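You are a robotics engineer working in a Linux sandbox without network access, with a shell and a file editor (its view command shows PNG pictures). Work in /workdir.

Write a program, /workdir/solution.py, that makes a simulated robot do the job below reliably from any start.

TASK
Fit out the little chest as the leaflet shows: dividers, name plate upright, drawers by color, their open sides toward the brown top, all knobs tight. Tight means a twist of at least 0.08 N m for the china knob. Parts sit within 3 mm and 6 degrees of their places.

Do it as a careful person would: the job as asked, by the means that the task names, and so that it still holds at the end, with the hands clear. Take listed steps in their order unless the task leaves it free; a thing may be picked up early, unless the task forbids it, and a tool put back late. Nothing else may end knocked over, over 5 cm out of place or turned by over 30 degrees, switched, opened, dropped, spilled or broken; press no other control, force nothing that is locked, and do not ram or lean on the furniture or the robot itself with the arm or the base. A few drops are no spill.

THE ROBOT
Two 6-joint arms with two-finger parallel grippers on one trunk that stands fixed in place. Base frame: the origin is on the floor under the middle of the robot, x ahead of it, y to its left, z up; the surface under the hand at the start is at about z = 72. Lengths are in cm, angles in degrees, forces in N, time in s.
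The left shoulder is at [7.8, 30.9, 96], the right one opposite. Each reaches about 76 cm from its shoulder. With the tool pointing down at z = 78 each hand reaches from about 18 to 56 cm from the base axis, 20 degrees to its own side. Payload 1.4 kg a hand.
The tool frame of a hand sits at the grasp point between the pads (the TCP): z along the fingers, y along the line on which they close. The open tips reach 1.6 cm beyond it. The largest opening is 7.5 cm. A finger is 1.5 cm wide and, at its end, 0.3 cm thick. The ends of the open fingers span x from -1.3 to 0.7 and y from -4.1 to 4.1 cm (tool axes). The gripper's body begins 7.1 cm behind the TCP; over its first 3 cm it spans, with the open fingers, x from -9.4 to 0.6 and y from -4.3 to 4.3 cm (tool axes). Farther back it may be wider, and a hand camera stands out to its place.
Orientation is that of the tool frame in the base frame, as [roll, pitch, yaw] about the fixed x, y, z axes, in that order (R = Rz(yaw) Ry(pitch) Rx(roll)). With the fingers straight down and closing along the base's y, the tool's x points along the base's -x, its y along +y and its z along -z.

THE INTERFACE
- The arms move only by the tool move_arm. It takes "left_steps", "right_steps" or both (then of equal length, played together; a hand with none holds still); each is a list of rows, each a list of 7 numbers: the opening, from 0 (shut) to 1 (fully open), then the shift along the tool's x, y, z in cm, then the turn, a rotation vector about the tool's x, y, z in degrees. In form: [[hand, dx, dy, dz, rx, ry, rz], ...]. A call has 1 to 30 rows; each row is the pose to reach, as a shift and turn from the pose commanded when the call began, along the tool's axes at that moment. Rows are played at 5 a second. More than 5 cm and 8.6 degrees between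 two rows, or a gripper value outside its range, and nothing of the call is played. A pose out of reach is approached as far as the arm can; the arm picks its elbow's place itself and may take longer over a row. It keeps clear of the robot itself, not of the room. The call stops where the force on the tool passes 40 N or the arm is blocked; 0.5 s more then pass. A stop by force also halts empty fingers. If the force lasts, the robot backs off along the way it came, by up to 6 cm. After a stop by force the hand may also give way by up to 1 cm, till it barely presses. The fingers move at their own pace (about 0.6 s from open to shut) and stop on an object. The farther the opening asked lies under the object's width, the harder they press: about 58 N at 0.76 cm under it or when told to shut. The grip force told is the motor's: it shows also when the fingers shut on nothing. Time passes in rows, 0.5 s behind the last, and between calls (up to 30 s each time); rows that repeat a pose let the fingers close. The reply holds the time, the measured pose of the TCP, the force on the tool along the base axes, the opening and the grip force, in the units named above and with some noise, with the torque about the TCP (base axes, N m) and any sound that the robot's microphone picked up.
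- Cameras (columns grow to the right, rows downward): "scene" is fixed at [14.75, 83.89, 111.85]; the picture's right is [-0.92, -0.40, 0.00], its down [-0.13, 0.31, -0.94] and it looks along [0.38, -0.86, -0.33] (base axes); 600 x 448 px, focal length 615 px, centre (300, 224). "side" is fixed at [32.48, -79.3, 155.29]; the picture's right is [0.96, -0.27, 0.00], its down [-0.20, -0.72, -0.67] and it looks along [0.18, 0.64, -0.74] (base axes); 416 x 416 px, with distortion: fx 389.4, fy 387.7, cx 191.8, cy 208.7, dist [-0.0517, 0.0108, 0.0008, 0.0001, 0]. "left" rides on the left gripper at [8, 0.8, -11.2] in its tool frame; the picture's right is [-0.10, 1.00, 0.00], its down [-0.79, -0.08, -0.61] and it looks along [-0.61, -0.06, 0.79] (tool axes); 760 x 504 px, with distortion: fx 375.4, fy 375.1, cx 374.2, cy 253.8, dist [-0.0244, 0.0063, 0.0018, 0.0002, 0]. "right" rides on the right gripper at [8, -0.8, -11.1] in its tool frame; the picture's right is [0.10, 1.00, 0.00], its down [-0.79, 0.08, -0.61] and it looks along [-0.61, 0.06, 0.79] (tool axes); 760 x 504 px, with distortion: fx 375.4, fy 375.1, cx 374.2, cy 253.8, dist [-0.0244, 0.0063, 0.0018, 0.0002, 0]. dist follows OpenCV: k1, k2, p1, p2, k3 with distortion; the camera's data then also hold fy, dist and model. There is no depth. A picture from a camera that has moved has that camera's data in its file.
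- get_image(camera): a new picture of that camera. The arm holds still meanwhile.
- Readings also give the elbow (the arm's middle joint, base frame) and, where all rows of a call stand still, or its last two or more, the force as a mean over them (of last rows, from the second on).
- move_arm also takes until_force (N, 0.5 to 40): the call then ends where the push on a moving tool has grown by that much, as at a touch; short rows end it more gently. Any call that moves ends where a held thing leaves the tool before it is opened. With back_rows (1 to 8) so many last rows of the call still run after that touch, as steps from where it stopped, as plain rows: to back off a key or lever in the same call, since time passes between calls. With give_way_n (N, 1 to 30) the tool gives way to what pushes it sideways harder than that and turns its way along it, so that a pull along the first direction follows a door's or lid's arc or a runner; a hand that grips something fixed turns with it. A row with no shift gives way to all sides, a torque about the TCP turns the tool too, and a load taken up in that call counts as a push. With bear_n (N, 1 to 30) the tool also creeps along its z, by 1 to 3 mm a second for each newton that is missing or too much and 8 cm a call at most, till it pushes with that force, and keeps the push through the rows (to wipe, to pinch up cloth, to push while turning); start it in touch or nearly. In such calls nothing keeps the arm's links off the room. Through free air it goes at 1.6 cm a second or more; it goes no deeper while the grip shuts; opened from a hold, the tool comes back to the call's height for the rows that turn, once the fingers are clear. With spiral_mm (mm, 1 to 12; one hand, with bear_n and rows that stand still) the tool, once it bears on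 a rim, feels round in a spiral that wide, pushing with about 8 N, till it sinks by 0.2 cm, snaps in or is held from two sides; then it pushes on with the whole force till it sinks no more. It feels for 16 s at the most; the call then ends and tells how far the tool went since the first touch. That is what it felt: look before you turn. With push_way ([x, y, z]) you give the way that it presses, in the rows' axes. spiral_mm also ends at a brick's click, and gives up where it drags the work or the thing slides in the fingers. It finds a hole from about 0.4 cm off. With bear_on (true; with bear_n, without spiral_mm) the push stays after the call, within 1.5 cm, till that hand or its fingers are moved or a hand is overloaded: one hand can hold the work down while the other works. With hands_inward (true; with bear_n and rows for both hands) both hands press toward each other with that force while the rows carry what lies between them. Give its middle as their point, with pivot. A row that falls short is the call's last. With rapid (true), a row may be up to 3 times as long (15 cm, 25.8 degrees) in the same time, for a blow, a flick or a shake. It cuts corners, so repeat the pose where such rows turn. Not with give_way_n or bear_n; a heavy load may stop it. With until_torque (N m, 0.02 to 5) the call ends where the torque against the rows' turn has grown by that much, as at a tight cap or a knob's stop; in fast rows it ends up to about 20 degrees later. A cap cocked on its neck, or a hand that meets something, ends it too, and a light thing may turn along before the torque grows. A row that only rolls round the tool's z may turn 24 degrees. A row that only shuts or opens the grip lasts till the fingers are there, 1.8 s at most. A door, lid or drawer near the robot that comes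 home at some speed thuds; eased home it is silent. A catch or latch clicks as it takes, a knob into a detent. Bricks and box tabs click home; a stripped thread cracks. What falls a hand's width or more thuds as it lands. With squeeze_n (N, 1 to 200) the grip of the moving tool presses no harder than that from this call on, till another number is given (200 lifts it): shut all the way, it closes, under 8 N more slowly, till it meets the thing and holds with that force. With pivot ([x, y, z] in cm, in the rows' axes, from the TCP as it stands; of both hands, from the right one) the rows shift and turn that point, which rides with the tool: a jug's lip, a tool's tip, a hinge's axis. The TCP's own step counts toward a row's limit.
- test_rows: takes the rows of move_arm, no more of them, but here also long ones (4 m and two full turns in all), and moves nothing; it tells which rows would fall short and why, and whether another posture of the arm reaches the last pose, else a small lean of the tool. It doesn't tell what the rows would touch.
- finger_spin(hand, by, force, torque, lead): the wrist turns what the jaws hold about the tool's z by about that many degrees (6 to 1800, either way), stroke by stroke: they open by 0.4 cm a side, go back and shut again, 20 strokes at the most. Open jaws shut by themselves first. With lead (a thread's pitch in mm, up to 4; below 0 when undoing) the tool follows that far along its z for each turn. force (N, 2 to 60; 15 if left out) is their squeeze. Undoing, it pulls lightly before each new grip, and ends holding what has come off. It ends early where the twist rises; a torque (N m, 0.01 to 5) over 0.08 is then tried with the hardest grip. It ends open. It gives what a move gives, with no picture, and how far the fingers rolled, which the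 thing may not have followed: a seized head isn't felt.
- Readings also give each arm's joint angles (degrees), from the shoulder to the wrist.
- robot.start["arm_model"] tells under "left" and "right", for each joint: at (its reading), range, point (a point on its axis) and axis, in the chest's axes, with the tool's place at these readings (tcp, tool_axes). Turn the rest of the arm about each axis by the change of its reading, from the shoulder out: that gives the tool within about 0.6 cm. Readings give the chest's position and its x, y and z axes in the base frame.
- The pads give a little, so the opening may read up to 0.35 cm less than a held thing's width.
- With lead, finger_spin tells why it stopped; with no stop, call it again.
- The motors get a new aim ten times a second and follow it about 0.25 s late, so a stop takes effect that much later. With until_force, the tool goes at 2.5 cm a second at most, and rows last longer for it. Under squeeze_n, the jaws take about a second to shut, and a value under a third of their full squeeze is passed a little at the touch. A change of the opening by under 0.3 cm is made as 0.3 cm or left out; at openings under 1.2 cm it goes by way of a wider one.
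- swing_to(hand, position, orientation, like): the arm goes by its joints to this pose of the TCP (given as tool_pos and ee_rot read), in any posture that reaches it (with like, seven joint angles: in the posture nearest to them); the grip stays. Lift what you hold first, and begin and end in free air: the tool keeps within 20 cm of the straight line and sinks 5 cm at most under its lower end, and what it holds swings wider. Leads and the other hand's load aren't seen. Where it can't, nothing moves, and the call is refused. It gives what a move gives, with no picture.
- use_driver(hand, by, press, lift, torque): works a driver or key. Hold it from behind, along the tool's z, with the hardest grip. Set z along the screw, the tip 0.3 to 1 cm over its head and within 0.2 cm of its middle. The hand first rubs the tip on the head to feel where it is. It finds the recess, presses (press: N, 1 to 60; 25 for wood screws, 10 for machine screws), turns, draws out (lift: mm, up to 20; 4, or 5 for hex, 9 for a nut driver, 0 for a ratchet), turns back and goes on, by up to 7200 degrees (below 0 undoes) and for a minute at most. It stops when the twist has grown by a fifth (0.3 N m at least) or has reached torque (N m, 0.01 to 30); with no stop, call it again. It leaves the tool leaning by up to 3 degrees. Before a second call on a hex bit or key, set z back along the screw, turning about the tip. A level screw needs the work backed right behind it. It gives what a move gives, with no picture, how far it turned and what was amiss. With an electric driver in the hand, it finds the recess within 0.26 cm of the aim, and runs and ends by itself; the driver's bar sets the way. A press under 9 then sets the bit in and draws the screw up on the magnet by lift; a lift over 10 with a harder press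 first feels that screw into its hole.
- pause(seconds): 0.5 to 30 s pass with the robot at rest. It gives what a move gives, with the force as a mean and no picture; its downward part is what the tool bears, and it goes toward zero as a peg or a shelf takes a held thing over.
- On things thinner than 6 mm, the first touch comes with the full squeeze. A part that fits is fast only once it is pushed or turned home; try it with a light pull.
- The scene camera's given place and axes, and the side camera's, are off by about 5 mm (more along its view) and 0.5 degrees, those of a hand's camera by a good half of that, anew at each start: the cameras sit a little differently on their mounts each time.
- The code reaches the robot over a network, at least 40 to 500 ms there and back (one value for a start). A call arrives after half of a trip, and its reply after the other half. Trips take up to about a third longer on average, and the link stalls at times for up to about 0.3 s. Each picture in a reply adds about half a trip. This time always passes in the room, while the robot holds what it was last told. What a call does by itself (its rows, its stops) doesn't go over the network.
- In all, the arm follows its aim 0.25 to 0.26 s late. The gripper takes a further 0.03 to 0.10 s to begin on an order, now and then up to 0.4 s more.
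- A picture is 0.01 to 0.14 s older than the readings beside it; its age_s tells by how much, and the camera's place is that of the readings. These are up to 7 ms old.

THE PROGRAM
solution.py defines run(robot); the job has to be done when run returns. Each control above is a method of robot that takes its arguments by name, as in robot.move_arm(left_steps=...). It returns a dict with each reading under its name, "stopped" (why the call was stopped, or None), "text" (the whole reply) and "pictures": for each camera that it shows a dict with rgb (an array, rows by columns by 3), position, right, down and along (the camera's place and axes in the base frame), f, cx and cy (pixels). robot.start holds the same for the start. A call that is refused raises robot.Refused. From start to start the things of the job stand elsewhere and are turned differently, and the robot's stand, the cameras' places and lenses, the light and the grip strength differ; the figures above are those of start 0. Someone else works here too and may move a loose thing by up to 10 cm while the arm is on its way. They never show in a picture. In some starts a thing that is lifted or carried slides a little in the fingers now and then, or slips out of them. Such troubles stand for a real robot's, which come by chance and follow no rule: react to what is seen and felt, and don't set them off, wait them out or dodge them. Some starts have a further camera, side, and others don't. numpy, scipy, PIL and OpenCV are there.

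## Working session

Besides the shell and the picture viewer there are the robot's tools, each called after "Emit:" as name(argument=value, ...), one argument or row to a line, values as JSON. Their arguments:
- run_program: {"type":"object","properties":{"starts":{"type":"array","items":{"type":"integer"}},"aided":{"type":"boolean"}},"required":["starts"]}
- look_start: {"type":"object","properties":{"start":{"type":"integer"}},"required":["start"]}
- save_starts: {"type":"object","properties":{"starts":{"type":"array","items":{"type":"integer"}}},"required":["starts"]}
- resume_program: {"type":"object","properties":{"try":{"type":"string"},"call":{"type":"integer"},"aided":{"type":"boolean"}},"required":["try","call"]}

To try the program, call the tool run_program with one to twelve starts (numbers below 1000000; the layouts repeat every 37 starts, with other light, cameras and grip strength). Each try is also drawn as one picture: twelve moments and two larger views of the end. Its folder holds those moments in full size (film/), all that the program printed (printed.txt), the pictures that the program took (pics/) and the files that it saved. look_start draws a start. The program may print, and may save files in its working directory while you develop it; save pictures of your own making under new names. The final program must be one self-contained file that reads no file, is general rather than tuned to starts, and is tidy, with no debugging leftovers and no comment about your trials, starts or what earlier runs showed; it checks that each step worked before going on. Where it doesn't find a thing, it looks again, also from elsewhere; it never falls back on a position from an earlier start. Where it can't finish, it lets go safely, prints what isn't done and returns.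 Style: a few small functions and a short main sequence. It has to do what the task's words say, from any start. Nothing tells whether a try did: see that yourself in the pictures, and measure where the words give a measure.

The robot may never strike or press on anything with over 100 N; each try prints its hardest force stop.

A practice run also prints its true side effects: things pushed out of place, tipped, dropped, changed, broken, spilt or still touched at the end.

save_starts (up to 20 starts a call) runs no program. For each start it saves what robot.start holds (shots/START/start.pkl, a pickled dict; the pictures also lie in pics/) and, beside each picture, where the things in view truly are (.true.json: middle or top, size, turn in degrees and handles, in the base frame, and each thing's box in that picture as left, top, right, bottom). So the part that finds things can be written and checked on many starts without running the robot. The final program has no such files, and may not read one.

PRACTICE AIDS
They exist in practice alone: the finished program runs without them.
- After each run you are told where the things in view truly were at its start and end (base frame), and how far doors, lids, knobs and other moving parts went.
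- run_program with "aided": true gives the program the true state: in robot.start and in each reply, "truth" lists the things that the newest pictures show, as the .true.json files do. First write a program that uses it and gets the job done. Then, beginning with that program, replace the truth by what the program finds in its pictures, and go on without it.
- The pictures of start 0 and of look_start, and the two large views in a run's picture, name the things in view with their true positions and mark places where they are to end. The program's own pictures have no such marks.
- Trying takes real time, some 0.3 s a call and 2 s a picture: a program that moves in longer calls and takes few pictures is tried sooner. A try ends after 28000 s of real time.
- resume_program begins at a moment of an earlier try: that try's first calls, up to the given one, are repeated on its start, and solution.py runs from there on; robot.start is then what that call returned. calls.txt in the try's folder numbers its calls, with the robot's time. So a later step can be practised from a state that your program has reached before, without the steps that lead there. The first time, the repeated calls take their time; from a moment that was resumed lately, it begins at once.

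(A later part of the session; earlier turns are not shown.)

Emit:
run_program(
  starts=[5,11,33,26,2,7,10,13],
  aided=true,
)

```text
start 5: the program ran to its end; ended at 2246 s after 1103 calls; force stops 0; side effects: none; picture: runs/031_start5/film.png
truly, at the start (base frame, cm): little chest frame middle [42.9, 5.0, 74.9], turned -7.0 degrees; long divider middle [52.7, -21.5, 75.1], turned -90.0 degrees; short divider middle [43.0, -25.0, 75.1], turned 0.0 degrees; short divider middle [43.0, -30.3, 75.1], turned 0.0 degrees; name plate middle [32.0, -27.5, 73.4], turned -90.0 degrees; red mini drawer middle [41.5, 33.5, 76.0], turned -90.0 degrees; yellow mini drawer middle [51.4, 47.5, 76.0], turned 151.0 degrees; green mini drawer middle [36.0, 53.5, 75.1], turned 0.0 degrees; pink mini drawer middle [52.5, 35.7, 76.0], turned -95.0 degrees; teal mini drawer middle [41.5, 43.5, 76.0], turned 90.0 degrees; grey mini drawer middle [28.6, 35.2, 76.0], turned 31.0 degrees; china knob middle [41.8, -7.9, 73.2], turned 157.0 degrees; china knob middle [46.8, -21.5, 74.1], turned 28.0 degrees; china knob middle [41.4, -15.4, 74.1], turned 49.0 degrees; china knob middle [39.1, -22.1, 74.1], turned 93.0 degrees; china knob middle [25.7, 0.4, 73.2], turned -27.0 degrees
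truly, at the end (base frame, cm): little chest frame middle [38.6, 3.2, 74.9], turned 7.0 degrees; long divider middle [38.7, 2.5, 74.8], turned -173.0 degrees; short divider middle [35.7, 2.1, 74.8], turned 97.0 degrees; short divider middle [41.7, 2.8, 74.8], turned 97.0 degrees; name plate middle [37.9, 9.2, 77.6], turned 7.0 degrees; red mini drawer middle [32.5, 4.3, 76.0], turned 7.0 degrees; yellow mini drawer middle [38.4, 5.0, 76.0], turned 7.0 degrees; green mini drawer middle [44.2, 5.7, 76.0], turned 7.0 degrees; pink mini drawer middle [33.2, -0.8, 76.0], turned 6.0 degrees; teal mini drawer middle [39.0, 0.0, 76.0], turned 7.0 degrees; grey mini drawer middle [44.9, 0.6, 76.0], turned 7.0 degrees; china knob middle [44.2, 5.7, 79.6], turned 55.0 degrees; china knob middle [33.2, -0.8, 79.4], turned -24.0 degrees; china knob middle [40.4, 2.4, 79.3], turned -50.0 degrees; china knob middle [37.2, 3.6, 79.4], turned 134.0 degrees; china knob middle [25.7, 0.4, 73.2], turned -27.0 degrees
 -0.36  0.34] cq0.94 [ 0.2  0.  -0.2]  T[39.1, 0.6, 80.2] y2 t5
1071/2187s    #308 off [-0.13 -0.31  0.74  0.44  1.02 -0.11] cq0.92 [-0.1  0.   0.1]  T[39.0, 0.0, 80.6] y2 t5
1071/2187s     front q0.30 lift 0.2
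1071/2187s     front q0.20 lift 0.0
1073/2192s     stroke to 105 tz 0.08 F [1.4, 1.6, 0.1]
1076/2200s    #309 off [  0.82   0.07   1.8   -3.56   6.11 138.42] cq0.82 [-0.6  0.4  0.2]  T[40.5, 2.4, 79.4] y-39 t176
knob: the knob isn't on its stud
1083/2212s CP 19 knob
1087/2218s  close q0.00 vote inf pics [310, 311]
1094/2228s  close q0.79 vote inf pics [312, 313]
1094/2228s LOCATE knob [25.7  0.6 73.4] l0 y0 T[25.7, 0.4, 73.2] y-27 t0
1094/2228s  plan left w2.3 slant11 lean0 roll100 room17 -> SEAT [44.7  0.8] l0
1100/2242s   sight #314 [-0.34 -0.45  0.06] paint 0.84
1102/2244s   sight #315 [0.04 0.03 0.13] paint 0.76
knob: the fingers met something
Traceback (most recent call last):
  File "solution.py", line 1914, in do_step
    fit_part(bench, kind, seat, step[0])
    ~~~~~~~~^^^^^^^^^^^^^^^^^^^^^^^^^^^^
  File "solution.py", line 1973, in g
    r=f(*a,**k)
  File "solution.py", line 1900, in fit_part
    hold = pick_up(bench, part, move)
  File "solution.py", line 1973, in g
    r=f(*a,**k)
  File "solution.py", line 1638, in pick_up
    grasp(bench, part, move)
    ~~~~~^^^^^^^^^^^^^^^^^^^
  File "solution.py", line 1973, in g
    r=f(*a,**k)
  File "solution.py", line 1631, in grasp
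    raise Trouble("the fingers met something")
<run_path>.Trouble: the fingers met something

During handling of the above exception, another exception occurred:

Traceback (most recent call last):
  File "solution.py", line 2032, in run
    else: _run(robot)
          ~~~~^^^^^^^
  File "solution.py", line 1928, in run
    all(do_step(bench, step) for step in STEPS)
    ~~~^^^^^^^^^^^^^^^^^^^^^^^^^^^^^^^^^^^^^^^^
  File "solution.py", line 1928, in <genexpr>
    all(do_step(bench, step) for step in STEPS)
        ~~~~~~~^^^^^^^^^^^^^
  File "solution.py", line 1917, in do_step
    recover(bench)
    ~~~~~~~^^^^^^^
  File "solution.py", line 1972, in g
    s=before(*a,**k) if before else None
      ~~~~~~^^^^^^^^
  File "solution.py", line 1998, in _rc
    if DEV['troubles']>globals().get('MAXT',7) or DEV['t']>4500: raise SystemError('too many troubles')
                                                                 ^^^^^^^^^^^^^^^^^^^^^^^^^^^^^^^^^^^^^^
SystemError: too many troubles
1103/2246s END real 3411s pics 316 open ['knob', 'knob', 'knob', 'knob', 'knob']

start 11: the program ran to its end; ended at 3404 s after 1510 calls; force stops 0; side effects: cc grey is still touched; cc knob5 is still touched; picture: runs/031_start11/film.png
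truly, at the start (base frame, cm): little chest frame middle [30.9, 8.5, 74.9], turned -21.0 degrees; long divider middle [47.7, -21.5, 75.1], turned -90.0 degrees; short divider middle [38.0, -25.0, 75.1], turned 0.0 degrees; short divider middle [38.0, -30.3, 75.1], turned 0.0 degrees; name plate middle [22.9, -28.8, 73.4], turned 83.0 degrees; red mini drawer middle [37.0, 34.6, 76.0], turned -99.0 degrees; yellow mini drawer middle [49.8, 44.9, 76.0], turned 59.0 degrees; green mini drawer middle [24.4, 44.2, 76.0], turned 170.0 degrees; pink mini drawer middle [46.6, 27.9, 76.0], turned -102.0 degrees; teal mini drawer middle [37.6, 42.6, 76.0], turned -68.0 degrees; grey mini drawer middle [20.7, 29.8, 75.6], turned 139.0 degrees; china knob middle [41.3, -7.0, 73.2], turned 177.0 degrees; china knob middle [41.5, -18.8, 74.1], turned 0.0 degrees; china knob middle [31.1, -7.4, 73.2], turned 1.0 degrees; china knob middle [34.5, -18.8, 74.1], turned 0.0 degrees; china knob middle [24.9, -7.5, 73.2], turned -155.0 degrees
truly, at the end (base frame, cm): little chest frame middle [31.8, 10.6, 74.9], turned -24.0 degrees; long divider middle [31.6, 9.9, 74.8], turned 156.0 degrees; short divider middle [28.8, 11.1, 74.8], turned 66.0 degrees; short divider middle [34.2, 8.7, 74.8], turned 66.0 degrees; name plate middle [34.3, 16.2, 77.6], turned -23.0 degrees; red mini drawer middle [27.2, 14.6, 76.0], turned -24.0 degrees; yellow mini drawer middle [32.5, 12.3, 76.0], turned -24.0 degrees; green mini drawer middle [37.9, 10.0, 76.0], turned -24.0 degrees; pink mini drawer middle [25.1, 9.9, 76.0], turned -24.0 degrees; teal mini drawer middle [30.5, 7.6, 76.0], turned -24.0 degrees; grey mini drawer middle [35.8, 5.2, 76.0], turned -24.0 degrees; china knob middle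 [31.1, -8.9, 73.2], turned 10.0 degrees; china knob middle [32.5, 12.2, 79.4], turned 55.0 degrees; china knob middle [27.2, 14.5, 79.4], turned -1.0 degrees; china knob middle [25.1, 9.9, 79.4], turned 58.0 degrees; china knob middle [37.9, 9.9, 79.4], turned -100.0 degrees
 in row 3 (left hand): the torque grew by the amount asked; the commanded pose is now the measured one
1493/3376s     stroke to -100 tz 0.02 F [0.3, 0.0, 0.4]
1496/3378s    #387 off [ 0.16 -0.04  0.21  1.22  0.02 86.8 ] cq0.84 [-0.3 -0.   0.2]  T[37.8, 10.0, 79.4] y-100 t0
1499/3385s     stroke to -66 tz 0.10 F [3.2, -3.6, 2.8]
1504/3394s   stop: stopped in row 3 (left hand): the torque grew by the amount asked; the commanded pose is now the measured one
1504/3394s     stroke to -99 tz -0.09 F [-0.6, 0.3, 0.3]
1507/3396s    #388 off [-0.49 -0.27  1.01 -1.42  1.5  86.34] cq0.84 [0.3 0.4 0.2]  T[37.8, 10.0, 79.4] y-100 t1
1510/3403s   stop: stopped in row 5 (left hand): the held thing left the tool; the commanded pose is now the measured one
knob: stopped in row 5 (left hand): the held thing left the tool; the commanded pose is now the measured one
Traceback (most recent call last):
  File "solution.py", line 1914, in do_step
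    fit_part(bench, kind, seat, step[0])
    ~~~~~~~~^^^^^^^^^^^^^^^^^^^^^^^^^^^^
  File "solution.py", line 1973, in g
    r=f(*a,**k)
  File "solution.py", line 1902, in fit_part
    insert(hold)
    ~~~~~~^^^^^^
  File "solution.py", line 1826, in screw_knob
    arm.play(rolled(hold, arm.aim[5], arm.aim[5] + 35 * DEG, -0.4))
    ~~~~~~~~^^^^^^^^^^^^^^^^^^^^^^^^^^^^^^^^^^^^^^^^^^^^^^^^^^^^^^^
  File "solution.py", line 525, in play
    raise Trouble(stopped)
<run_path>.Trouble: stopped in row 5 (left hand): the held thing left the tool; the commanded pose is now the measured one

During handling of the above exception, another exception occurred:

Traceback (most recent call last):
  File "solution.py", line 2032, in run
    else: _run(robot)
          ~~~~^^^^^^^
  File "solution.py", line 1928, in run
    all(do_step(bench, step) for step in STEPS)
    ~~~^^^^^^^^^^^^^^^^^^^^^^^^^^^^^^^^^^^^^^^^
  File "solution.py", line 1928, in <genexpr>
    all(do_step(bench, step) for step in STEPS)
        ~~~~~~~^^^^^^^^^^^^^
  File "solution.py", line 1917, in do_step
    recover(bench)
    ~~~~~~~^^^^^^^
  File "solution.py", line 1972, in g
    s=before(*a,**k) if before else None
      ~~~~~~^^^^^^^^
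  File "solution.py", line 1998, in _rc
    if DEV['troubles']>globals().get('MAXT',7) or DEV['t']>4500: raise SystemError('too many troubles')
                                                                 ^^^^^^^^^^^^^^^^^^^^^^^^^^^^^^^^^^^^^^
SystemError: too many troubles
1510/3403s END real 5037s pics 389 open ['knob', 'knob', 'knob']

start 33: the program ran to its end; ended at 1867 s after 991 calls; force stops 0; side effects: none; picture: runs/031_start33/film.png
truly, at the start (base frame, cm): little chest frame middle [47.8, 5.7, 74.9], turned 158.0 degrees; long divider middle [57.7, -26.5, 75.1], turned -90.0 degrees; short divider middle [48.0, -30.0, 75.1], turned 0.0 degrees; short divider middle [48.0, -35.3, 75.1], turned 0.0 degrees; name plate middle [45.3, -45.1, 72.5], turned 78.0 degrees; red mini drawer middle [45.0, 28.1, 76.0], turned -84.0 degrees; yellow mini drawer middle [55.9, 37.1, 76.0], turned -27.0 degrees; green mini drawer middle [30.6, 36.0, 76.0], turned -17.0 degrees; pink mini drawer middle [57.2, 26.0, 76.0], turned 1.0 degrees; teal mini drawer middle [44.2, 35.4, 76.0], turned -163.0 degrees; grey mini drawer middle [32.8, 25.2, 76.0], turned -116.0 degrees; china knob middle [48.8, -20.2, 74.1], turned -166.0 degrees; china knob middle [50.5, -25.5, 74.1], turned 92.0 degrees; china knob middle [51.3, -10.6, 73.2], turned 50.0 degrees; china knob middle [46.6, -27.2, 74.1], turned -178.0 degrees; china knob middle [33.3, -15.6, 74.1], turned 108.0 degrees
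truly, at the end (base frame, cm): little chest frame middle [29.1, -1.4, 74.9], turned -172.0 degrees; long divider middle [29.0, -0.7, 74.8], turned -172.0 degrees; short divider middle [32.0, -0.2, 74.8], turned 99.0 degrees; short divider middle [26.1, -1.1, 74.8], turned 98.0 degrees; name plate middle [30.0, -7.4, 77.6], turned -171.0 degrees; red mini drawer middle [35.3, -2.3, 76.0], turned -172.0 degrees; yellow mini drawer middle [29.4, -3.2, 76.0], turned -172.0 degrees; green mini drawer middle [23.6, -4.1, 76.0], turned -172.0 degrees; pink mini drawer middle [34.5, 2.7, 76.0], turned -172.0 degrees; teal mini drawer middle [28.3, 1.7, 79.2], turned 98.0 degrees; grey mini drawer middle [22.8, 0.9, 76.0], turned -171.0 degrees; china knob middle [31.9, 3.0, 79.4], turned -66.0 degrees; china knob middle [50.2, -25.5, 74.1], turned 92.0 degrees; china knob middle [23.6, -4.0, 79.8], turned 93.0 degrees; china knob middle [31.2, 11.8, 73.2], turned -96.0 degrees; china knob middle [29.4, -3.2, 79.7], turned -98.0 degrees
 1.59 -0.03  3.5   0.53 -2.96 -0.38] cq0.93 [-0. -0.  0.] q[0.88] [-0.1  0.   0.3  0.2 -0.1 -0. ] T[30.7, -2.2, 82.8] y-150 t3
958/1798s    #274 off [ 2.21 -0.41  2.94  0.22 -4.29  0.03] cq0.83 [ 0.1 -0.2 -0. ]  T[30.7, -2.8, 82.2] y-150 t5
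961/1801s     front q0.19 lift 0.0
961/1801s    #275 off [ 2.12 -0.41  2.85 -0.39 -4.42 -0.15] cq0.96 [-0.   0.  -0.1] q[0.74 0.77] [-0.1  0.   0.3  0.1  0.  -0. ] T[30.7, -2.9, 82.2] y-150 t5
963/1807s     front q0.14 lift 0.0
963/1807s    #276 off [ 2.25 -0.6   2.82 -1.26 -4.58 -0.54] cq0.96 [-0. -0. -0.] q[0.72 0.75] [-0.1  0.   0.3  0.3  0.  -0. ] T[30.6, -2.9, 82.1] y-151 t5
966/1818s    #277 off [ 2.65 -0.9   2.4  -0.72 -5.22 -0.04] cq0.80 [ 0.1 -0.3 -0.3]  T[30.6, -3.3, 81.7] y-151 t6
knob: the chest isn't where it was
975/1848s   let go tz 0.02 [0.1, -1.1, 4.1]
982/1857s CP 17 knob
990/1867s  close q0.79 vote inf pics [280, 281]
990/1867s LOCATE knob [31.2 11.8 73.4] l0 y0 T[31.2, 11.8, 73.2] y-96 t0
knob: no hand can take it there
Traceback (most recent call last):
  File "solution.py", line 1914, in do_step
    fit_part(bench, kind, seat, step[0])
    ~~~~~~~~^^^^^^^^^^^^^^^^^^^^^^^^^^^^
  File "solution.py", line 1973, in g
    r=f(*a,**k)
  File "solution.py", line 1899, in fit_part
    move = plan_move(bench, part, bench.chest.pose @ seat)
  File "solution.py", line 1973, in g
    r=f(*a,**k)
  File "solution.py", line 1314, in plan_move
    raise Trouble("no hand can take it there")
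<run_path>.Trouble: no hand can take it there

During handling of the above exception, another exception occurred:

Traceback (most recent call last):
  File "solution.py", line 2032, in run
    else: _run(robot)
          ~~~~^^^^^^^
  File "solution.py", line 1928, in run
    all(do_step(bench, step) for step in STEPS)
    ~~~^^^^^^^^^^^^^^^^^^^^^^^^^^^^^^^^^^^^^^^^
  File "solution.py", line 1928, in <genexpr>
    all(do_step(bench, step) for step in STEPS)
        ~~~~~~~^^^^^^^^^^^^^
  File "solution.py", line 1917, in do_step
    recover(bench)
    ~~~~~~~^^^^^^^
  File "solution.py", line 1972, in g
    s=before(*a,**k) if before else None
      ~~~~~~^^^^^^^^
  File "solution.py", line 1998, in _rc
    if DEV['troubles']>globals().get('MAXT',7) or DEV['t']>4500: raise SystemError('too many troubles')
                                                                 ^^^^^^^^^^^^^^^^^^^^^^^^^^^^^^^^^^^^^^
SystemError: too many troubles
990/1867s END real 3035s pics 282 open ['knob', 'knob', 'knob', 'knob', 'knob', 'knob']

start 26: the program ran to its end; ended at 2474 s after 1130 calls; force stops 0; side effects: none; picture: runs/031_start26/film.png
truly, at the start (base frame, cm): little chest frame middle [33.4, 7.1, 74.9], turned 6.0 degrees; long divider middle [47.7, -21.5, 75.1], turned -90.0 degrees; short divider middle [38.0, -25.0, 75.1], turned 0.0 degrees; short divider middle [38.0, -30.3, 75.1], turned 0.0 degrees; name plate middle [22.0, -36.2, 72.5], turned -160.0 degrees; red mini drawer middle [32.5, 35.0, 76.0], turned -92.0 degrees; yellow mini drawer middle [43.5, 42.3, 76.0], turned -152.0 degrees; green mini drawer middle [19.2, 43.1, 76.0], turned 152.0 degrees; pink mini drawer middle [37.9, 23.9, 75.1], turned 124.0 degrees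; teal mini drawer middle [32.7, 43.2, 76.0], turned -71.0 degrees; grey mini drawer middle [28.6, 23.4, 75.1], turned -115.0 degrees; china knob middle [39.8, -7.3, 73.2], turned -22.0 degrees; china knob middle [41.5, -18.8, 74.1], turned 0.0 degrees; china knob middle [32.6, -5.2, 73.2], turned -15.0 degrees; china knob middle [34.5, -18.8, 74.1], turned 0.0 degrees; china knob middle [23.7, -4.0, 73.1], turned 56.0 degrees
truly, at the end (base frame, cm): little chest frame middle [34.4, 7.2, 74.9], turned 7.0 degrees; long divider middle [34.5, 6.5, 74.8], turned -173.0 degrees; short divider middle [31.5, 6.2, 74.8], turned 97.0 degrees; short divider middle [37.4, 6.8, 74.8], turned 97.0 degrees; name plate middle [33.7, 13.3, 77.6], turned 7.0 degrees; red mini drawer middle [28.3, 8.3, 76.0], turned 6.0 degrees; yellow mini drawer middle [34.2, 9.1, 76.0], turned 7.0 degrees; green mini drawer middle [40.1, 9.7, 76.0], turned 7.0 degrees; pink mini drawer middle [28.9, 3.3, 76.0], turned 6.0 degrees; teal mini drawer middle [34.6, 4.0, 76.0], turned 7.0 degrees; grey mini drawer middle [40.7, 4.6, 76.0], turned 7.0 degrees; china knob middle [33.6, 8.2, 79.4], turned 132.0 degrees; china knob middle [28.9, 3.3, 79.4], turned 46.0 degrees; china knob middle [28.3, 8.3, 79.4], turned 112.0 degrees; china knob middle [25.6, 47.7, 74.1], turned 1.0 degrees; china knob middle [23.7, -4.0, 73.1], turned 56.0 degrees
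  0.1  0.1 -0.1 -0. ] gap 2.2
1116/2430s     front q0.07 lift 0.0
1116/2430s    #281 off [-0.41 -0.92  2.39  5.04 -0.03 -0.5 ] cq0.90 [ 0.4 -0.1  0. ] q[0.81] [-0.1 -0.   0.   0.1  0.1 -0. ] T[34.4, 7.5, 79.4] y138 t1
1118/2436s     front q0.34 lift 0.0
1118/2436s    #282 off [-0.1   0.25  2.77  0.4   0.15  0.1 ] cq0.94 [ 0.1 -0.  -0.3] q[0.78 0.78] [-0.1 -0.   0.1  0.1  0.2 -0. ] T[34.4, 7.5, 79.4] y138 t1
1121/2447s    #283 off [-0.24 -0.02  0.4  -0.43  0.21 -0.22] cq0.83 [0.  0.1 0.1]  T[34.4, 7.5, 79.3] y138 t1
1123/2451s    #284 off [-0.34  0.31  1.01  0.78  0.58  0.05] cq0.86 [ 0.  -0.   0.1]  T[34.4, 7.5, 79.4] y138 t1
1123/2451s     front q0.23 lift 0.6
1123/2451s     front q0.06 lift 0.0
1125/2460s     stroke to 105 tz 0.05 F [-5.5, 1.5, 2.7]
1128/2468s    #285 off [-0.59 -0.57  1.55 -3.27  1.87 55.63] cq0.87 [0.4 1.  0.1]  T[33.6, 8.2, 79.4] y132 t1
knob: the knob isn't on its stud
Traceback (most recent call last):
  File "solution.py", line 1914, in do_step
    fit_part(bench, kind, seat, step[0])
    ~~~~~~~~^^^^^^^^^^^^^^^^^^^^^^^^^^^^
  File "solution.py", line 1973, in g
    r=f(*a,**k)
  File "solution.py", line 1902, in fit_part
    insert(hold)
    ~~~~~~^^^^^^
  File "solution.py", line 1829, in screw_knob
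    regrip(hold, -end, stroke % 3 == 0)
    ~~~~~~^^^^^^^^^^^^^^^^^^^^^^^^^^^^^
  File "solution.py", line 1973, in g
    r=f(*a,**k)
  File "solution.py", line 1813, in regrip
    raise Trouble("the knob isn't on its stud")
<run_path>.Trouble: the knob isn't on its stud

During handling of the above exception, another exception occurred:

Traceback (most recent call last):
  File "solution.py", line 2032, in run
    else: _run(robot)
          ~~~~^^^^^^^
  File "solution.py", line 1928, in run
    all(do_step(bench, step) for step in STEPS)
    ~~~^^^^^^^^^^^^^^^^^^^^^^^^^^^^^^^^^^^^^^^^
  File "solution.py", line 1928, in <genexpr>
    all(do_step(bench, step) for step in STEPS)
        ~~~~~~~^^^^^^^^^^^^^
  File "solution.py", line 1917, in do_step
    recover(bench)
    ~~~~~~~^^^^^^^
  File "solution.py", line 1972, in g
    s=before(*a,**k) if before else None
      ~~~~~~^^^^^^^^
  File "solution.py", line 1998, in _rc
    if DEV['troubles']>globals().get('MAXT',7) or DEV['t']>4500: raise SystemError('too many troubles')
                                                                 ^^^^^^^^^^^^^^^^^^^^^^^^^^^^^^^^^^^^^^
SystemError: too many troubles
1130/2474s END real 3334s pics 286 open ['knob', 'knob', 'knob', 'knob']

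start 2: the program ran to its end; ended at 1319 s after 783 calls; force stops 0; side effects: none; picture: runs/031_start2/film.png
truly, at the start (base frame, cm): little chest frame middle [48.9, 4.6, 74.9], turned -178.0 degrees; long divider middle [57.6, -27.0, 75.1], turned -88.0 degrees; short divider middle [48.0, -30.8, 75.1], turned 2.0 degrees; short divider middle [48.2, -36.1, 75.1], turned 2.0 degrees; name plate middle [37.2, -38.3, 73.4], turned -124.0 degrees; red mini drawer middle [47.4, 28.1, 76.0], turned -93.0 degrees; yellow mini drawer middle [57.6, 42.3, 76.0], turned 75.0 degrees; green mini drawer middle [39.7, 44.0, 76.0], turned 24.0 degrees; pink mini drawer middle [57.4, 19.9, 75.7], turned -67.0 degrees; teal mini drawer middle [47.8, 38.1, 76.0], turned 87.0 degrees; grey mini drawer middle [38.4, 25.6, 76.0], turned -9.0 degrees; china knob middle [46.5, -12.6, 73.2], turned -153.0 degrees; china knob middle [50.5, -27.1, 74.1], turned 46.0 degrees; china knob middle [34.9, 0.7, 73.2], turned 78.0 degrees; china knob middle [42.6, -28.2, 74.1], turned -165.0 degrees; china knob middle [32.7, -12.4, 73.2], turned -179.0 degrees
truly, at the end (base frame, cm): little chest frame middle [36.9, -1.6, 74.9], turned -177.0 degrees; long divider middle [36.8, -0.8, 74.8], turned -177.0 degrees; short divider middle [39.8, -0.6, 74.8], turned 93.0 degrees; short divider middle [33.9, -1.0, 74.8], turned 93.0 degrees; name plate middle [37.2, -7.6, 77.6], turned -177.0 degrees; red mini drawer middle [42.8, -3.0, 76.0], turned -176.0 degrees; yellow mini drawer middle [36.9, -3.4, 76.0], turned -177.0 degrees; green mini drawer middle [31.1, -3.7, 76.0], turned -177.0 degrees; pink mini drawer middle [42.5, 2.1, 76.0], turned -177.0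 degrees; teal mini drawer middle [36.7, 1.7, 76.0], turned -177.0 degrees; grey mini drawer middle [30.8, 1.4, 76.0], turned -177.0 degrees; china knob middle [46.5, -12.6, 73.2], turned -153.0 degrees; china knob middle [50.1, -27.3, 74.1], turned 46.0 degrees; china knob middle [32.9, 17.1, 73.2], turned 98.0 degrees; china knob middle [42.1, -28.3, 74.1], turned -165.0 degrees; china knob middle [42.8, -3.0, 79.7], turned -148.0 degrees
0 roll100 room17 -> SEAT [29.6  0.8] l5
739/1263s   sight #202 [-0.03 -0.04  0.05] paint 0.97
knob: it isn't where it was
746/1270s CP 17 knob
753/1279s  close q0.75 vote inf pics [204, 205]
753/1279s LOCATE knob [ 46.7 -12.7  73.4] l0 y0 T[46.5, -12.6, 73.2] y-153 t0
753/1279s  plan right w2.3 slant11 lean0 roll102 room15 -> SEAT [41.7 -3.6] l5
knob: it isn't where it was
763/1290s CP 18 knob
770/1299s  close q0.67 vote inf pics [207, 208]
777/1310s  close q0.79 vote inf pics [209, 210]
777/1310s LOCATE knob [ 46.7 -12.6  73.4] l0 y0 T[46.5, -12.6, 73.2] y-153 t0
777/1310s  plan right w2.3 slant11 lean0 roll102 room15 -> SEAT [35.8 -3.9] l5
knob: it isn't where it was
Traceback (most recent call last):
  File "solution.py", line 1914, in do_step
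    fit_part(bench, kind, seat, step[0])
    ~~~~~~~~^^^^^^^^^^^^^^^^^^^^^^^^^^^^
  File "solution.py", line 1973, in g
    r=f(*a,**k)
  File "solution.py", line 1900, in fit_part
    hold = pick_up(bench, part, move)
  File "solution.py", line 1973, in g
    r=f(*a,**k)
  File "solution.py", line 1638, in pick_up
    grasp(bench, part, move)
    ~~~~~^^^^^^^^^^^^^^^^^^^
  File "solution.py", line 1973, in g
    r=f(*a,**k)
  File "solution.py", line 1624, in grasp
    sight_again(bench, part, arm.look(), 2)
    ~~~~~~~~~~~^^^^^^^^^^^^^^^^^^^^^^^^^^^^
  File "solution.py", line 1973, in g
    r=f(*a,**k)
  File "solution.py", line 1611, in sight_again
    raise Trouble("it isn't where it was")
<run_path>.Trouble: it isn't where it was

During handling of the above exception, another exception occurred:

Traceback (most recent call last):
  File "solution.py", line 2032, in run
    else: _run(robot)
          ~~~~^^^^^^^
  File "solution.py", line 1928, in run
    all(do_step(bench, step) for step in STEPS)
    ~~~^^^^^^^^^^^^^^^^^^^^^^^^^^^^^^^^^^^^^^^^
  File "solution.py", line 1928, in <genexpr>
    all(do_step(bench, step) for step in STEPS)
        ~~~~~~~^^^^^^^^^^^^^
  File "solution.py", line 1917, in do_step
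    recover(bench)
    ~~~~~~~^^^^^^^
  File "solution.py", line 1972, in g
    s=before(*a,**k) if before else None
      ~~~~~~^^^^^^^^
  File "solution.py", line 1998, in _rc
    if DEV['troubles']>globals().get('MAXT',7) or DEV['t']>4500: raise SystemError('too many troubles')
                                                                 ^^^^^^^^^^^^^^^^^^^^^^^^^^^^^^^^^^^^^^
SystemError: too many troubles
782/1318s END real 1706s pics 212 open ['knob', 'knob', 'knob', 'knob', 'knob', 'knob']

start 7: the program ran to its end; ended at 1876 s after 1011 calls; force stops 0; side effects: none; picture: runs/031_start7/film.png
truly, at the start (base frame, cm): little chest frame middle [39.4, 7.6, 74.9], turned 106.0 degrees; long divider middle [52.7, -21.5, 75.1], turned -90.0 degrees; short divider middle [43.0, -25.0, 75.1], turned 0.0 degrees; short divider middle [43.0, -30.3, 75.1], turned 0.0 degrees; name plate middle [28.0, -35.7, 72.5], turned 75.0 degrees; red mini drawer middle [36.9, 36.0, 76.0], turned -83.0 degrees; yellow mini drawer middle [50.5, 51.0, 75.7], turned 54.0 degrees; green mini drawer middle [27.9, 41.8, 76.0], turned -56.0 degrees; pink mini drawer middle [52.0, 39.4, 76.0], turned -68.0 degrees; teal mini drawer middle [41.5, 43.5, 76.0], turned 90.0 degrees; grey mini drawer middle [33.4, 24.1, 75.1], turned -1.0 degrees; china knob middle [46.0, -11.2, 74.1], turned 110.0 degrees; china knob middle [44.7, -21.5, 74.1], turned -83.0 degrees; china knob middle [37.1, -8.1, 73.2], turned 140.0 degrees; china knob middle [39.4, -21.5, 74.1], turned -103.0 degrees; china knob middle [27.6, -8.4, 73.2], turned -5.0 degrees
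truly, at the end (base frame, cm): little chest frame middle [35.8, 5.2, 74.9], turned 107.0 degrees; long divider middle [36.6, 5.4, 74.8], turned -73.0 degrees; short divider middle [37.5, 2.6, 74.8], turned 17.0 degrees; short divider middle [35.7, 8.2, 74.8], turned 17.0 degrees; name plate middle [30.0, 3.4, 77.6], turned 108.0 degrees; red mini drawer middle [36.0, -1.0, 76.0], turned 107.0 degrees; yellow mini drawer middle [34.1, 4.6, 76.0], turned 107.0 degrees; green mini drawer middle [32.4, 10.3, 76.0], turned 105.0 degrees; pink mini drawer middle [40.7, 0.6, 76.0], turned 107.0 degrees; teal mini drawer middle [39.0, 6.1, 76.0], turned 107.0 degrees; grey mini drawer middle [37.2, 11.8, 76.0], turned 107.0 degrees; china knob middle [32.4, 10.3, 79.4], turned -145.0 degrees; china knob middle [44.6, -21.5, 74.1], turned -83.0 degrees; china knob middle [40.4, 4.8, 79.2], turned 97.0 degrees; china knob middle [39.3, -21.5, 74.1], turned -103.0 degrees; china knob middle [37.5, 2.3, 79.3], turned 78.0 degrees
1839s     front q0.70 lift 0.0
997/1839s    #276 off [-0.43  0.15  2.21 -0.53 -0.05  0.09] cq0.89 [-0.1  0.1 -0.1] q[0.78 0.8 ] [-0.1 -0.   0.2  0.   0.2 -0. ] T[36.3, -0.5, 81.7] y146 t1
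999/1845s     front q0.77 lift 0.0
999/1845s    #277 off [ 0.19  0.26  2.41 -1.94 -1.38 -1.52] cq0.88 [ 0.3 -0.4  1.5] q[0.8] [-0.  -0.   0.2 -0.   0.1  0. ] T[36.0, -0.8, 82.3] y146 t2
1002/1855s    #278 off [-0.37 -0.01  0.71  1.09  0.51  0.43] cq0.88 [-0.1  0.2 -0.2]  T[36.1, -0.4, 80.3] y147 t4
1004/1858s    #279 off [-0.31 -0.23  1.16 -0.91  0.17  0.08] cq0.89 [-0.   0.1 -0. ]  T[35.9, -0.3, 80.7] y147 t3
1004/1858s     front q0.33 lift 0.4
1004/1858s     front q0.30 lift 0.0
1006/1862s     stroke to 105 tz 0.06 F [-4.6, 3.1, 3.8]
1009/1869s    #280 off [   0.34   -0.4     1.68   -2.      7.91 -166.71] cq0.70 [ 0.1 -0.1 -1.5]  T[37.5, 2.3, 79.3] y78 t179
knob: the knob isn't on its stud
Traceback (most recent call last):
  File "solution.py", line 1914, in do_step
    fit_part(bench, kind, seat, step[0])
    ~~~~~~~~^^^^^^^^^^^^^^^^^^^^^^^^^^^^
  File "solution.py", line 1973, in g
    r=f(*a,**k)
  File "solution.py", line 1902, in fit_part
    insert(hold)
    ~~~~~~^^^^^^
  File "solution.py", line 1829, in screw_knob
    regrip(hold, -end, stroke % 3 == 0)
    ~~~~~~^^^^^^^^^^^^^^^^^^^^^^^^^^^^^
  File "solution.py", line 1973, in g
    r=f(*a,**k)
  File "solution.py", line 1813, in regrip
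    raise Trouble("the knob isn't on its stud")
<run_path>.Trouble: the knob isn't on its stud

During handling of the above exception, another exception occurred:

Traceback (most recent call last):
  File "solution.py", line 2032, in run
    else: _run(robot)
          ~~~~^^^^^^^
  File "solution.py", line 1928, in run
    all(do_step(bench, step) for step in STEPS)
    ~~~^^^^^^^^^^^^^^^^^^^^^^^^^^^^^^^^^^^^^^^^
  File "solution.py", line 1928, in <genexpr>
    all(do_step(bench, step) for step in STEPS)
        ~~~~~~~^^^^^^^^^^^^^
  File "solution.py", line 1917, in do_step
    recover(bench)
    ~~~~~~~^^^^^^^
  File "solution.py", line 1972, in g
    s=before(*a,**k) if before else None
      ~~~~~~^^^^^^^^
  File "solution.py", line 1998, in _rc
    if DEV['troubles']>globals().get('MAXT',7) or DEV['t']>4500: raise SystemError('too many troubles')
                                                                 ^^^^^^^^^^^^^^^^^^^^^^^^^^^^^^^^^^^^^^
SystemError: too many troubles
1011/1876s END real 2785s pics 281 open ['knob', 'knob', 'knob', 'knob', 'knob', 'knob']

start 10: the program ran to its end; ended at 2478 s after 1199 calls; force stops 0; side effects: none; picture: runs/031_start10/film.png
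truly, at the start (base frame, cm): little chest frame middle [41.2, 0.9, 74.9], turned -96.0 degrees; long divider middle [57.7, -26.5, 75.1], turned -90.0 degrees; short divider middle [48.0, -30.0, 75.1], turned 0.0 degrees; short divider middle [48.0, -35.3, 75.1], turned 0.0 degrees; name plate middle [41.0, -46.3, 72.5], turned -164.0 degrees; red mini drawer middle [44.4, 30.6, 76.0], turned -8.0 degrees; yellow mini drawer middle [55.3, 44.2, 76.0], turned 20.0 degrees; green mini drawer middle [30.8, 37.6, 75.6], turned 36.0 degrees; pink mini drawer middle [59.4, 24.5, 76.0], turned 161.0 degrees; teal mini drawer middle [47.4, 38.8, 76.0], turned 91.0 degrees; grey mini drawer middle [34.4, 27.8, 76.0], turned -140.0 degrees; china knob middle [51.1, -13.5, 73.2], turned -142.0 degrees; china knob middle [51.5, -23.8, 74.1], turned 0.0 degrees; china knob middle [44.5, -18.3, 74.1], turned 0.0 degrees; china knob middle [46.0, -22.5, 74.1], turned -17.0 degrees; china knob middle [29.1, -18.4, 73.2], turned 139.0 degrees
truly, at the end (base frame, cm): little chest frame middle [41.3, 0.9, 74.9], turned -96.0 degrees; long divider middle [40.6, 1.0, 74.8], turned -96.0 degrees; short divider middle [40.8, 4.0, 74.8], turned -6.0 degrees; short divider middle [40.2, -1.9, 74.8], turned -6.0 degrees; name plate middle [47.3, 0.2, 77.6], turned -96.0 degrees; red mini drawer middle [43.7, 6.6, 76.0], turned -96.0 degrees; yellow mini drawer middle [43.0, 0.7, 76.0], turned -96.0 degrees; green mini drawer middle [42.5, -5.1, 76.0], turned -96.0 degrees; pink mini drawer middle [38.6, 7.1, 76.0], turned 84.0 degrees; teal mini drawer middle [38.0, 1.3, 76.0], turned -97.0 degrees; grey mini drawer middle [37.4, -4.6, 76.0], turned -96.0 degrees; china knob middle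 [43.6, 6.5, 79.4], turned 85.0 degrees; china knob middle [38.0, 1.3, 79.4], turned -56.0 degrees; china knob middle [43.0, 0.7, 79.4], turned -36.0 degrees; china knob middle [38.6, 7.1, 79.4], turned -35.0 degrees; china knob middle [43.3, -1.3, 79.4], turned -59.0 degrees
y-57 t1
1173/2429s     front q0.32 lift 0.6
1173/2429s     front q0.57 lift 0.0
1176/2431s     front q0.51 lift 0.0
1176/2431s    #278 off [ 0.1  -0.65  1.94 -0.65 -0.25  0.06] cq0.94 [-0.1 -0.  -0. ] q[0.82] [-0.3  0.   0.   0.3  0.3 -0. ] T[38.0, 1.2, 79.4] y-57 t1
1178/2436s     front q0.62 lift 0.0
1178/2436s    #279 off [-0.17  0.04  2.56 -0.63  0.44 -0.19] cq0.93 [0.1 0.  0.1] q[0.86] [-0.4  0.   0.   0.3  0.5 -0. ] T[38.0, 1.2, 79.4] y-57 t1
1181/2446s    #280 off [ 0.1   0.18  0.72  1.06 -0.28  0.31] cq0.92 [-0.1 -0.  -0. ]  T[38.0, 1.2, 79.4] y-57 t1
1183/2449s    #281 off [ 0.12 -0.22  1.24  0.13 -0.53 -0.23] cq0.95 [-0.2 -0.1  0.1]  T[38.0, 1.2, 79.4] y-57 t1
1183/2449s     front q0.50 lift 0.5
1183/2449s     front q0.39 lift 0.0
1185/2453s     stroke to 105 tz 0.11 F [-6.8, -5.1, 1.6]
1188/2460s    #282 off [   0.81    0.44    2.     -0.32  -10.18 -157.94] cq0.92 [-1.1  0.  -0.3]  T[38.0, 1.3, 79.4] y-56 t1
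knob: the knob isn't on its stud
1195/2471s CP 22 knob
1199/2477s  close q0.00 vote inf pics [283, 284]
1199/2477s SEARCH knob
Traceback (most recent call last):
  File "solution.py", line 2032, in run
    else: _run(robot)
          ~~~~^^^^^^^
  File "solution.py", line 1928, in run
    all(do_step(bench, step) for step in STEPS)
    ~~~^^^^^^^^^^^^^^^^^^^^^^^^^^^^^^^^^^^^^^^^
  File "solution.py", line 1928, in <genexpr>
    all(do_step(bench, step) for step in STEPS)
        ~~~~~~~^^^^^^^^^^^^^
  File "solution.py", line 1914, in do_step
    fit_part(bench, kind, seat, step[0])
    ~~~~~~~~^^^^^^^^^^^^^^^^^^^^^^^^^^^^
  File "solution.py", line 1973, in g
    r=f(*a,**k)
  File "solution.py", line 1898, in fit_part
    part = locate(bench, kind, part)
  File "solution.py", line 1973, in g
    r=f(*a,**k)
  File "solution.py", line 1476, in locate
    search(bench, kind, near)
    ~~~~~~^^^^^^^^^^^^^^^^^^^
  File "solution.py", line 1972, in g
    s=before(*a,**k) if before else None
      ~~~~~~^^^^^^^^
  File "solution.py", line 1986, in <lambda>
    wrap(None,'search',None,lambda b,kind,near: (say('SEARCH',kind.name),_rc(b)))
                                                                         ~~~^^^
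  File "solution.py", line 1998, in _rc
    if DEV['troubles']>globals().get('MAXT',7) or DEV['t']>4500: raise SystemError('too many troubles')
                                                                 ^^^^^^^^^^^^^^^^^^^^^^^^^^^^^^^^^^^^^^
SystemError: too many troubles
1199/2477s END real 3457s pics 285 open ['knob', 'knob']

start 13: the program ran to its end; ended at 3138 s after 1407 calls; force stops 0; side effects: cc knob1 is still touched; cc teal is still touched; picture: runs/031_start13/film.png
truly, at the start (base frame, cm): little chest frame middle [44.8, 7.0, 74.9], turned -175.0 degrees; long divider middle [57.7, -26.5, 75.1], turned -90.0 degrees; short divider middle [48.0, -30.0, 75.1], turned 0.0 degrees; short divider middle [48.0, -35.3, 75.1], turned 0.0 degrees; name plate middle [29.2, -32.9, 72.5], turned -105.0 degrees; red mini drawer middle [46.1, 28.2, 76.0], turned -83.0 degrees; yellow mini drawer middle [53.8, 42.2, 76.0], turned 165.0 degrees; green mini drawer middle [37.5, 35.0, 76.0], turned -26.0 degrees; pink mini drawer middle [53.2, 28.2, 76.0], turned 1.0 degrees; teal mini drawer middle [44.9, 38.1, 76.0], turned 97.0 degrees; grey mini drawer middle [30.7, 25.3, 75.7], turned 122.0 degrees; china knob middle [49.6, -19.8, 74.1], turned -38.0 degrees; china knob middle [51.5, -23.8, 74.1], turned 0.0 degrees; china knob middle [47.4, -10.9, 73.2], turned 24.0 degrees; china knob middle [46.4, -24.4, 74.1], turned -49.0 degrees; china knob middle [39.7, -16.3, 74.1], turned 23.0 degrees
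truly, at the end (base frame, cm): little chest frame middle [28.0, -4.9, 74.9], turned -156.0 degrees; long divider middle [27.7, -4.2, 74.8], turned -156.0 degrees; short divider middle [30.4, -3.0, 74.8], turned 114.0 degrees; short divider middle [25.0, -5.4, 74.8], turned 114.0 degrees; name plate middle [30.4, -10.4, 77.6], turned -156.0 degrees; red mini drawer middle [34.1, -4.1, 76.0], turned -156.0 degrees; yellow mini drawer middle [28.7, -6.5, 76.0], turned -156.0 degrees; green mini drawer middle [23.3, -8.9, 76.0], turned -156.0 degrees; pink mini drawer middle [32.1, 0.6, 76.0], turned -156.0 degrees; teal mini drawer middle [27.2, -1.7, 78.8], turned -156.0 degrees; grey mini drawer middle [21.2, -4.3, 76.0], turned -156.0 degrees; china knob middle [32.1, 0.6, 80.0], turned -20.0 degrees; china knob middle [28.4, -0.1, 81.9], turned -38.0 degrees; china knob middle [28.7, -6.5, 79.4], turned 69.0 degrees; china knob middle [21.2, -4.3, 79.9], turned 1.0 degrees; china knob middle [34.1, -4.1, 79.4], turned -46.0 degrees
[0.  0.  0.  0.  1.1 0. ] T[33.2, 2.3, 82.1] y-51 t1
1395/3102s     front q0.47 lift 0.0
1395/3102s    #370 off [ 0.31  2.28  2.82 -0.3   0.17 -4.16] cq0.81 [2.1 0.9 4.5] q[0.78 0.79] [ 0.   0.   0.   0.1  1.  -0. ] T[30.9, 1.1, 82.1] y-47 t0
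1398/3114s    #371 off [ 0.3   2.49  2.39  6.04 -1.02 -0.66] cq0.83 [ 0.1 -0.2 -0. ]  T[31.0, 1.3, 81.9] y-44 t6
1401/3118s     front q0.18 lift 0.0
1401/3118s    #372 off [ 0.12  1.85  3.44  3.88  0.57 -0.85] cq0.92 [0.  0.2 0.2] q[0.81] [0.  0.  0.  0.  1.1 0. ] T[30.4, 0.9, 82.7] y-44 t4
1403/3123s     front q0.42 lift 0.0
1403/3123s    #373 off [ 0.38  2.36  2.76 -0.33  0.96 -5.62] cq0.93 [1.9 0.6 5.7] q[0.77 0.8 ] [ 0.   0.   0.   0.1  1.  -0. ] T[28.8, 0.0, 82.0] y-43 t1
1406/3135s    #374 off [ 0.08  2.31  3.1   6.45  1.22 -2.24] cq0.79 [0.  0.4 1.5]  T[28.4, -0.1, 81.9] y-38 t6
knob: it doesn't go in
Traceback (most recent call last):
  File "solution.py", line 1914, in do_step
    fit_part(bench, kind, seat, step[0])
    ~~~~~~~~^^^^^^^^^^^^^^^^^^^^^^^^^^^^
  File "solution.py", line 1973, in g
    r=f(*a,**k)
  File "solution.py", line 1902, in fit_part
    insert(hold)
    ~~~~~~^^^^^^
  File "solution.py", line 1819, in screw_knob
    lower_into(hold, 1.0, spiral(44, 0.25, [(0, 2), (0.07, 1.3), (0.33, 0), (1, -0.3)]), caught_stud)
    ~~~~~~~~~~^^^^^^^^^^^^^^^^^^^^^^^^^^^^^^^^^^^^^^^^^^^^^^^^^^^^^^^^^^^^^^^^^^^^^^^^^^^^^^^^^^^^^^^
  File "solution.py", line 1760, in lower_into
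    raise Trouble("it doesn't go in")
<run_path>.Trouble: it doesn't go in

During handling of the above exception, another exception occurred:

Traceback (most recent call last):
  File "solution.py", line 2032, in run
    else: _run(robot)
          ~~~~^^^^^^^
  File "solution.py", line 1928, in run
    all(do_step(bench, step) for step in STEPS)
    ~~~^^^^^^^^^^^^^^^^^^^^^^^^^^^^^^^^^^^^^^^^
  File "solution.py", line 1928, in <genexpr>
    all(do_step(bench, step) for step in STEPS)
        ~~~~~~~^^^^^^^^^^^^^
  File "solution.py", line 1917, in do_step
    recover(bench)
    ~~~~~~~^^^^^^^
  File "solution.py", line 1972, in g
    s=before(*a,**k) if before else None
      ~~~~~~^^^^^^^^
  File "solution.py", line 1998, in _rc
    if DEV['troubles']>globals().get('MAXT',7) or DEV['t']>4500: raise SystemError('too many troubles')
                                                                 ^^^^^^^^^^^^^^^^^^^^^^^^^^^^^^^^^^^^^^
SystemError: too many troubles
1407/3137s END real 4914s pics 375 open ['knob', 'knob', 'knob']
```

```bash
cd /workdir; for s in 5 11 33 26 2 7 10 13; do echo "== $s"; grep -E "^[a-zA-Z ]+: | CP |DRAG|SEARCH" runs/031_start$s/printed.txt | grep -v Error | sed -E 's/^[0-9]+\/([0-9]+)s CP [0-9]+ ([a-z]+).*/\2@\1/' | cut -c1-110 | tr '\n' '|'; echo; done
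```

```text
== 5
drag@111|70/111s DRAG [42.9   4.26] -7 right w1.2 slant0 lean0 roll-34 room25 -> stand [38.9  2.3] l0 yaw 8|86/169s DRAG [39.02  2.04] 7 None|long@169|long divider: it isn't where it was|long@204|short@279|short@364|name@497|red@556|yellow@611|green@706|pink@757|teal@815|teal drawer: it doesn't go in|grey@949|teal@1027|teal drawer: it doesn't go in|teal@1162|knob@1250|knob: it isn't where it was|knob@1285|knob: the chest isn't where it was|knob@1460|knob: the knob isn't on its stud|knob@1720|knob@2019|knob: the knob isn't on its stud|knob@2212|knob: the fingers met something|    else: _run(robot)|
== 11
drag@119|71/119s DRAG [30.51  7.7 ] -21 right w1.2 slant0 lean0 roll71 room35 -> stand [34.5  7.7] l0 yaw -21|87/174s DRAG [33.65  7.88] -19 None|long@174|95/194s SEARCH long divider|short@291|short@377|name@495|red@677|yellow@735|green@799|pink@881|teal@951|teal drawer: it isn't where it was|grey@974|teal@1095|knob@1176|knob@1449|knob: it doesn't go in|knob@1648|knob@2024|knob@2306|knob: stopped in row 8 (right hand): the arm was blocked (arm near the robot's body); the commanded pose is no|knob@2336|knob: the knob isn't on its stud|knob@2550|knob: it isn't home|knob@2853|knob: it doesn't go in|knob@3060|knob: stopped in row 5 (left hand): the held thing left the tool; the commanded pose is now the measured one|    else: _run(robot)|
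== 33
drag@104|70/104s DRAG [48.13  6.39] 158 left w1.2 slant0 lean0 roll78 room37 -> stand [36.1  4.4] l0 yaw 157|86/159s DRAG [36.41  4.96] 159 None|long@159|short@235|short@366|name@481|red@553|yellow@609|green@686|pink@752|teal@821|teal drawer: the chest isn't where it was|grey@896|grey drawer: the chest isn't where it was|grey@969|knob@1016|knob: the knob isn't on its stud|knob@1149|knob: the knob isn't on its stud|knob@1390|knob: row 1 steps farther than a row can; nothing moved|knob@1617|knob: the knob isn't on its stud|knob@1721|knob: the chest isn't where it was|knob@1857|knob: no hand can take it there|    else: _run(robot)|
== 26
drag@123|71/123s DRAG [33.58  6.48] 6 right w1.2 slant0 lean0 roll36 room27 -> stand [35.6  6.5] l0 yaw 5|88/185s DRAG [34.47  6.53] 7 None|long@185|short@280|short@356|name@463|name plate: the arm fell short|name@500|name plate: the arm fell short|name@526|name plate: the arm fell short|name@575|red@683|yellow@738|green@800|green drawer: it isn't where it was|pink@845|pink drawer: it doesn't go in|teal@986|grey@1045|green@1099|pink@1232|knob@1308|knob@1612|knob: the knob isn't on its stud|knob@1759|knob: it doesn't go in|knob@2032|knob@2312|knob: the knob isn't on its stud|    else: _run(robot)|
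== 2
drag@103|70/103s DRAG [48.93  5.37] -178 right w1.2 slant0 lean0 roll-45 room16 -> stand [36.9 -0.6] l0 yaw -177|101/177s DRAG [48.93  5.37] -178 right w1.2 slant0 lean0 roll-45 room16 -> stand [36.9 -0.6] l0 yaw -177|119/218s DRAG [37.12 -0.91] -177 None|long@218|short@316|short@383|name@453|red@504|yellow@553|green@641|pink@693|teal@757|grey@819|knob@879|knob: row 1 steps farther than a row can; nothing moved|knob@1133|knob: it isn't where it was|knob@1168|knob: it isn't where it was|knob@1193|knob: it isn't where it was|knob@1213|knob: it isn't where it was|knob@1250|knob: it isn't where it was|knob@1270|knob: it isn't where it was|knob@1290|knob: it isn't where it was|    else: _run(robot)|
== 7
drag@103|71/103s DRAG [40.26  7.9 ] 106 right w1.2 slant0 lean0 roll21 room20 -> stand [36.3  5.9] l0 yaw 106|87/158s DRAG [36.88  6.05] 106 None|long@158|short@250|short@318|name@382|name plate: it doesn't go in|name@579|red@628|yellow@681|green@731|pink@809|teal@859|grey@904|knob@950|knob: the knob isn't on its stud|knob@1029|knob: it doesn't go in|knob@1242|knob: it isn't home|knob@1563|knob: it isn't where it was|knob@1608|knob: the arm fell short|knob@1612|knob: it isn't where it was|knob@1695|knob: the knob isn't on its stud|    else: _run(robot)|
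== 10
drag@110|71/110s DRAG [40.48  1.03] -95 None|long@110|short@256|short@327|name@394|name plate: it isn't where it was|name@422|red@487|yellow@552|green@622|green drawer: the fingers met something|pink@651|teal@764|grey@830|green@878|green drawer: the fingers met something|green@907|green drawer: the fingers met something|green@935|green drawer: the fingers met something|green@963|knob@1029|knob@1365|knob@1670|knob: the knob isn't on its stud|knob@1765|knob@2078|knob@2378|knob: the knob isn't on its stud|knob@2471|1199/2477s SEARCH knob|    else: _run(robot)|    wrap(None,'search',None,lambda b,kind,near: (say('SEARCH',kind.name),_rc(b)))|
== 13
drag@117|71/117s DRAG [44.78  7.78] -175 right w1.2 slant0 lean0 roll-45 room19 -> stand [34.8 -0.2] l0 yaw -174|87/179s DRAG [34.99 -0.39] -175 None|long@179|short@260|short@334|name@430|red@487|yellow@544|green@599|pink@685|pink drawer: it isn't where it was|teal@709|teal drawer: it isn't where it was|grey@735|pink@783|teal@851|knob@985|knob: the knob isn't on its stud|knob@1068|knob@1382|knob@1677|knob: stopped in row 1 (right hand): the held thing left the tool; the commanded pose is now the measured one|knob@1877|knob: it doesn't go in|knob@2186|knob: the chest isn't where it was|knob@2404|knob@2797|knob: it doesn't go in|knob@2981|knob: it doesn't go in|    else: _run(robot)|
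```

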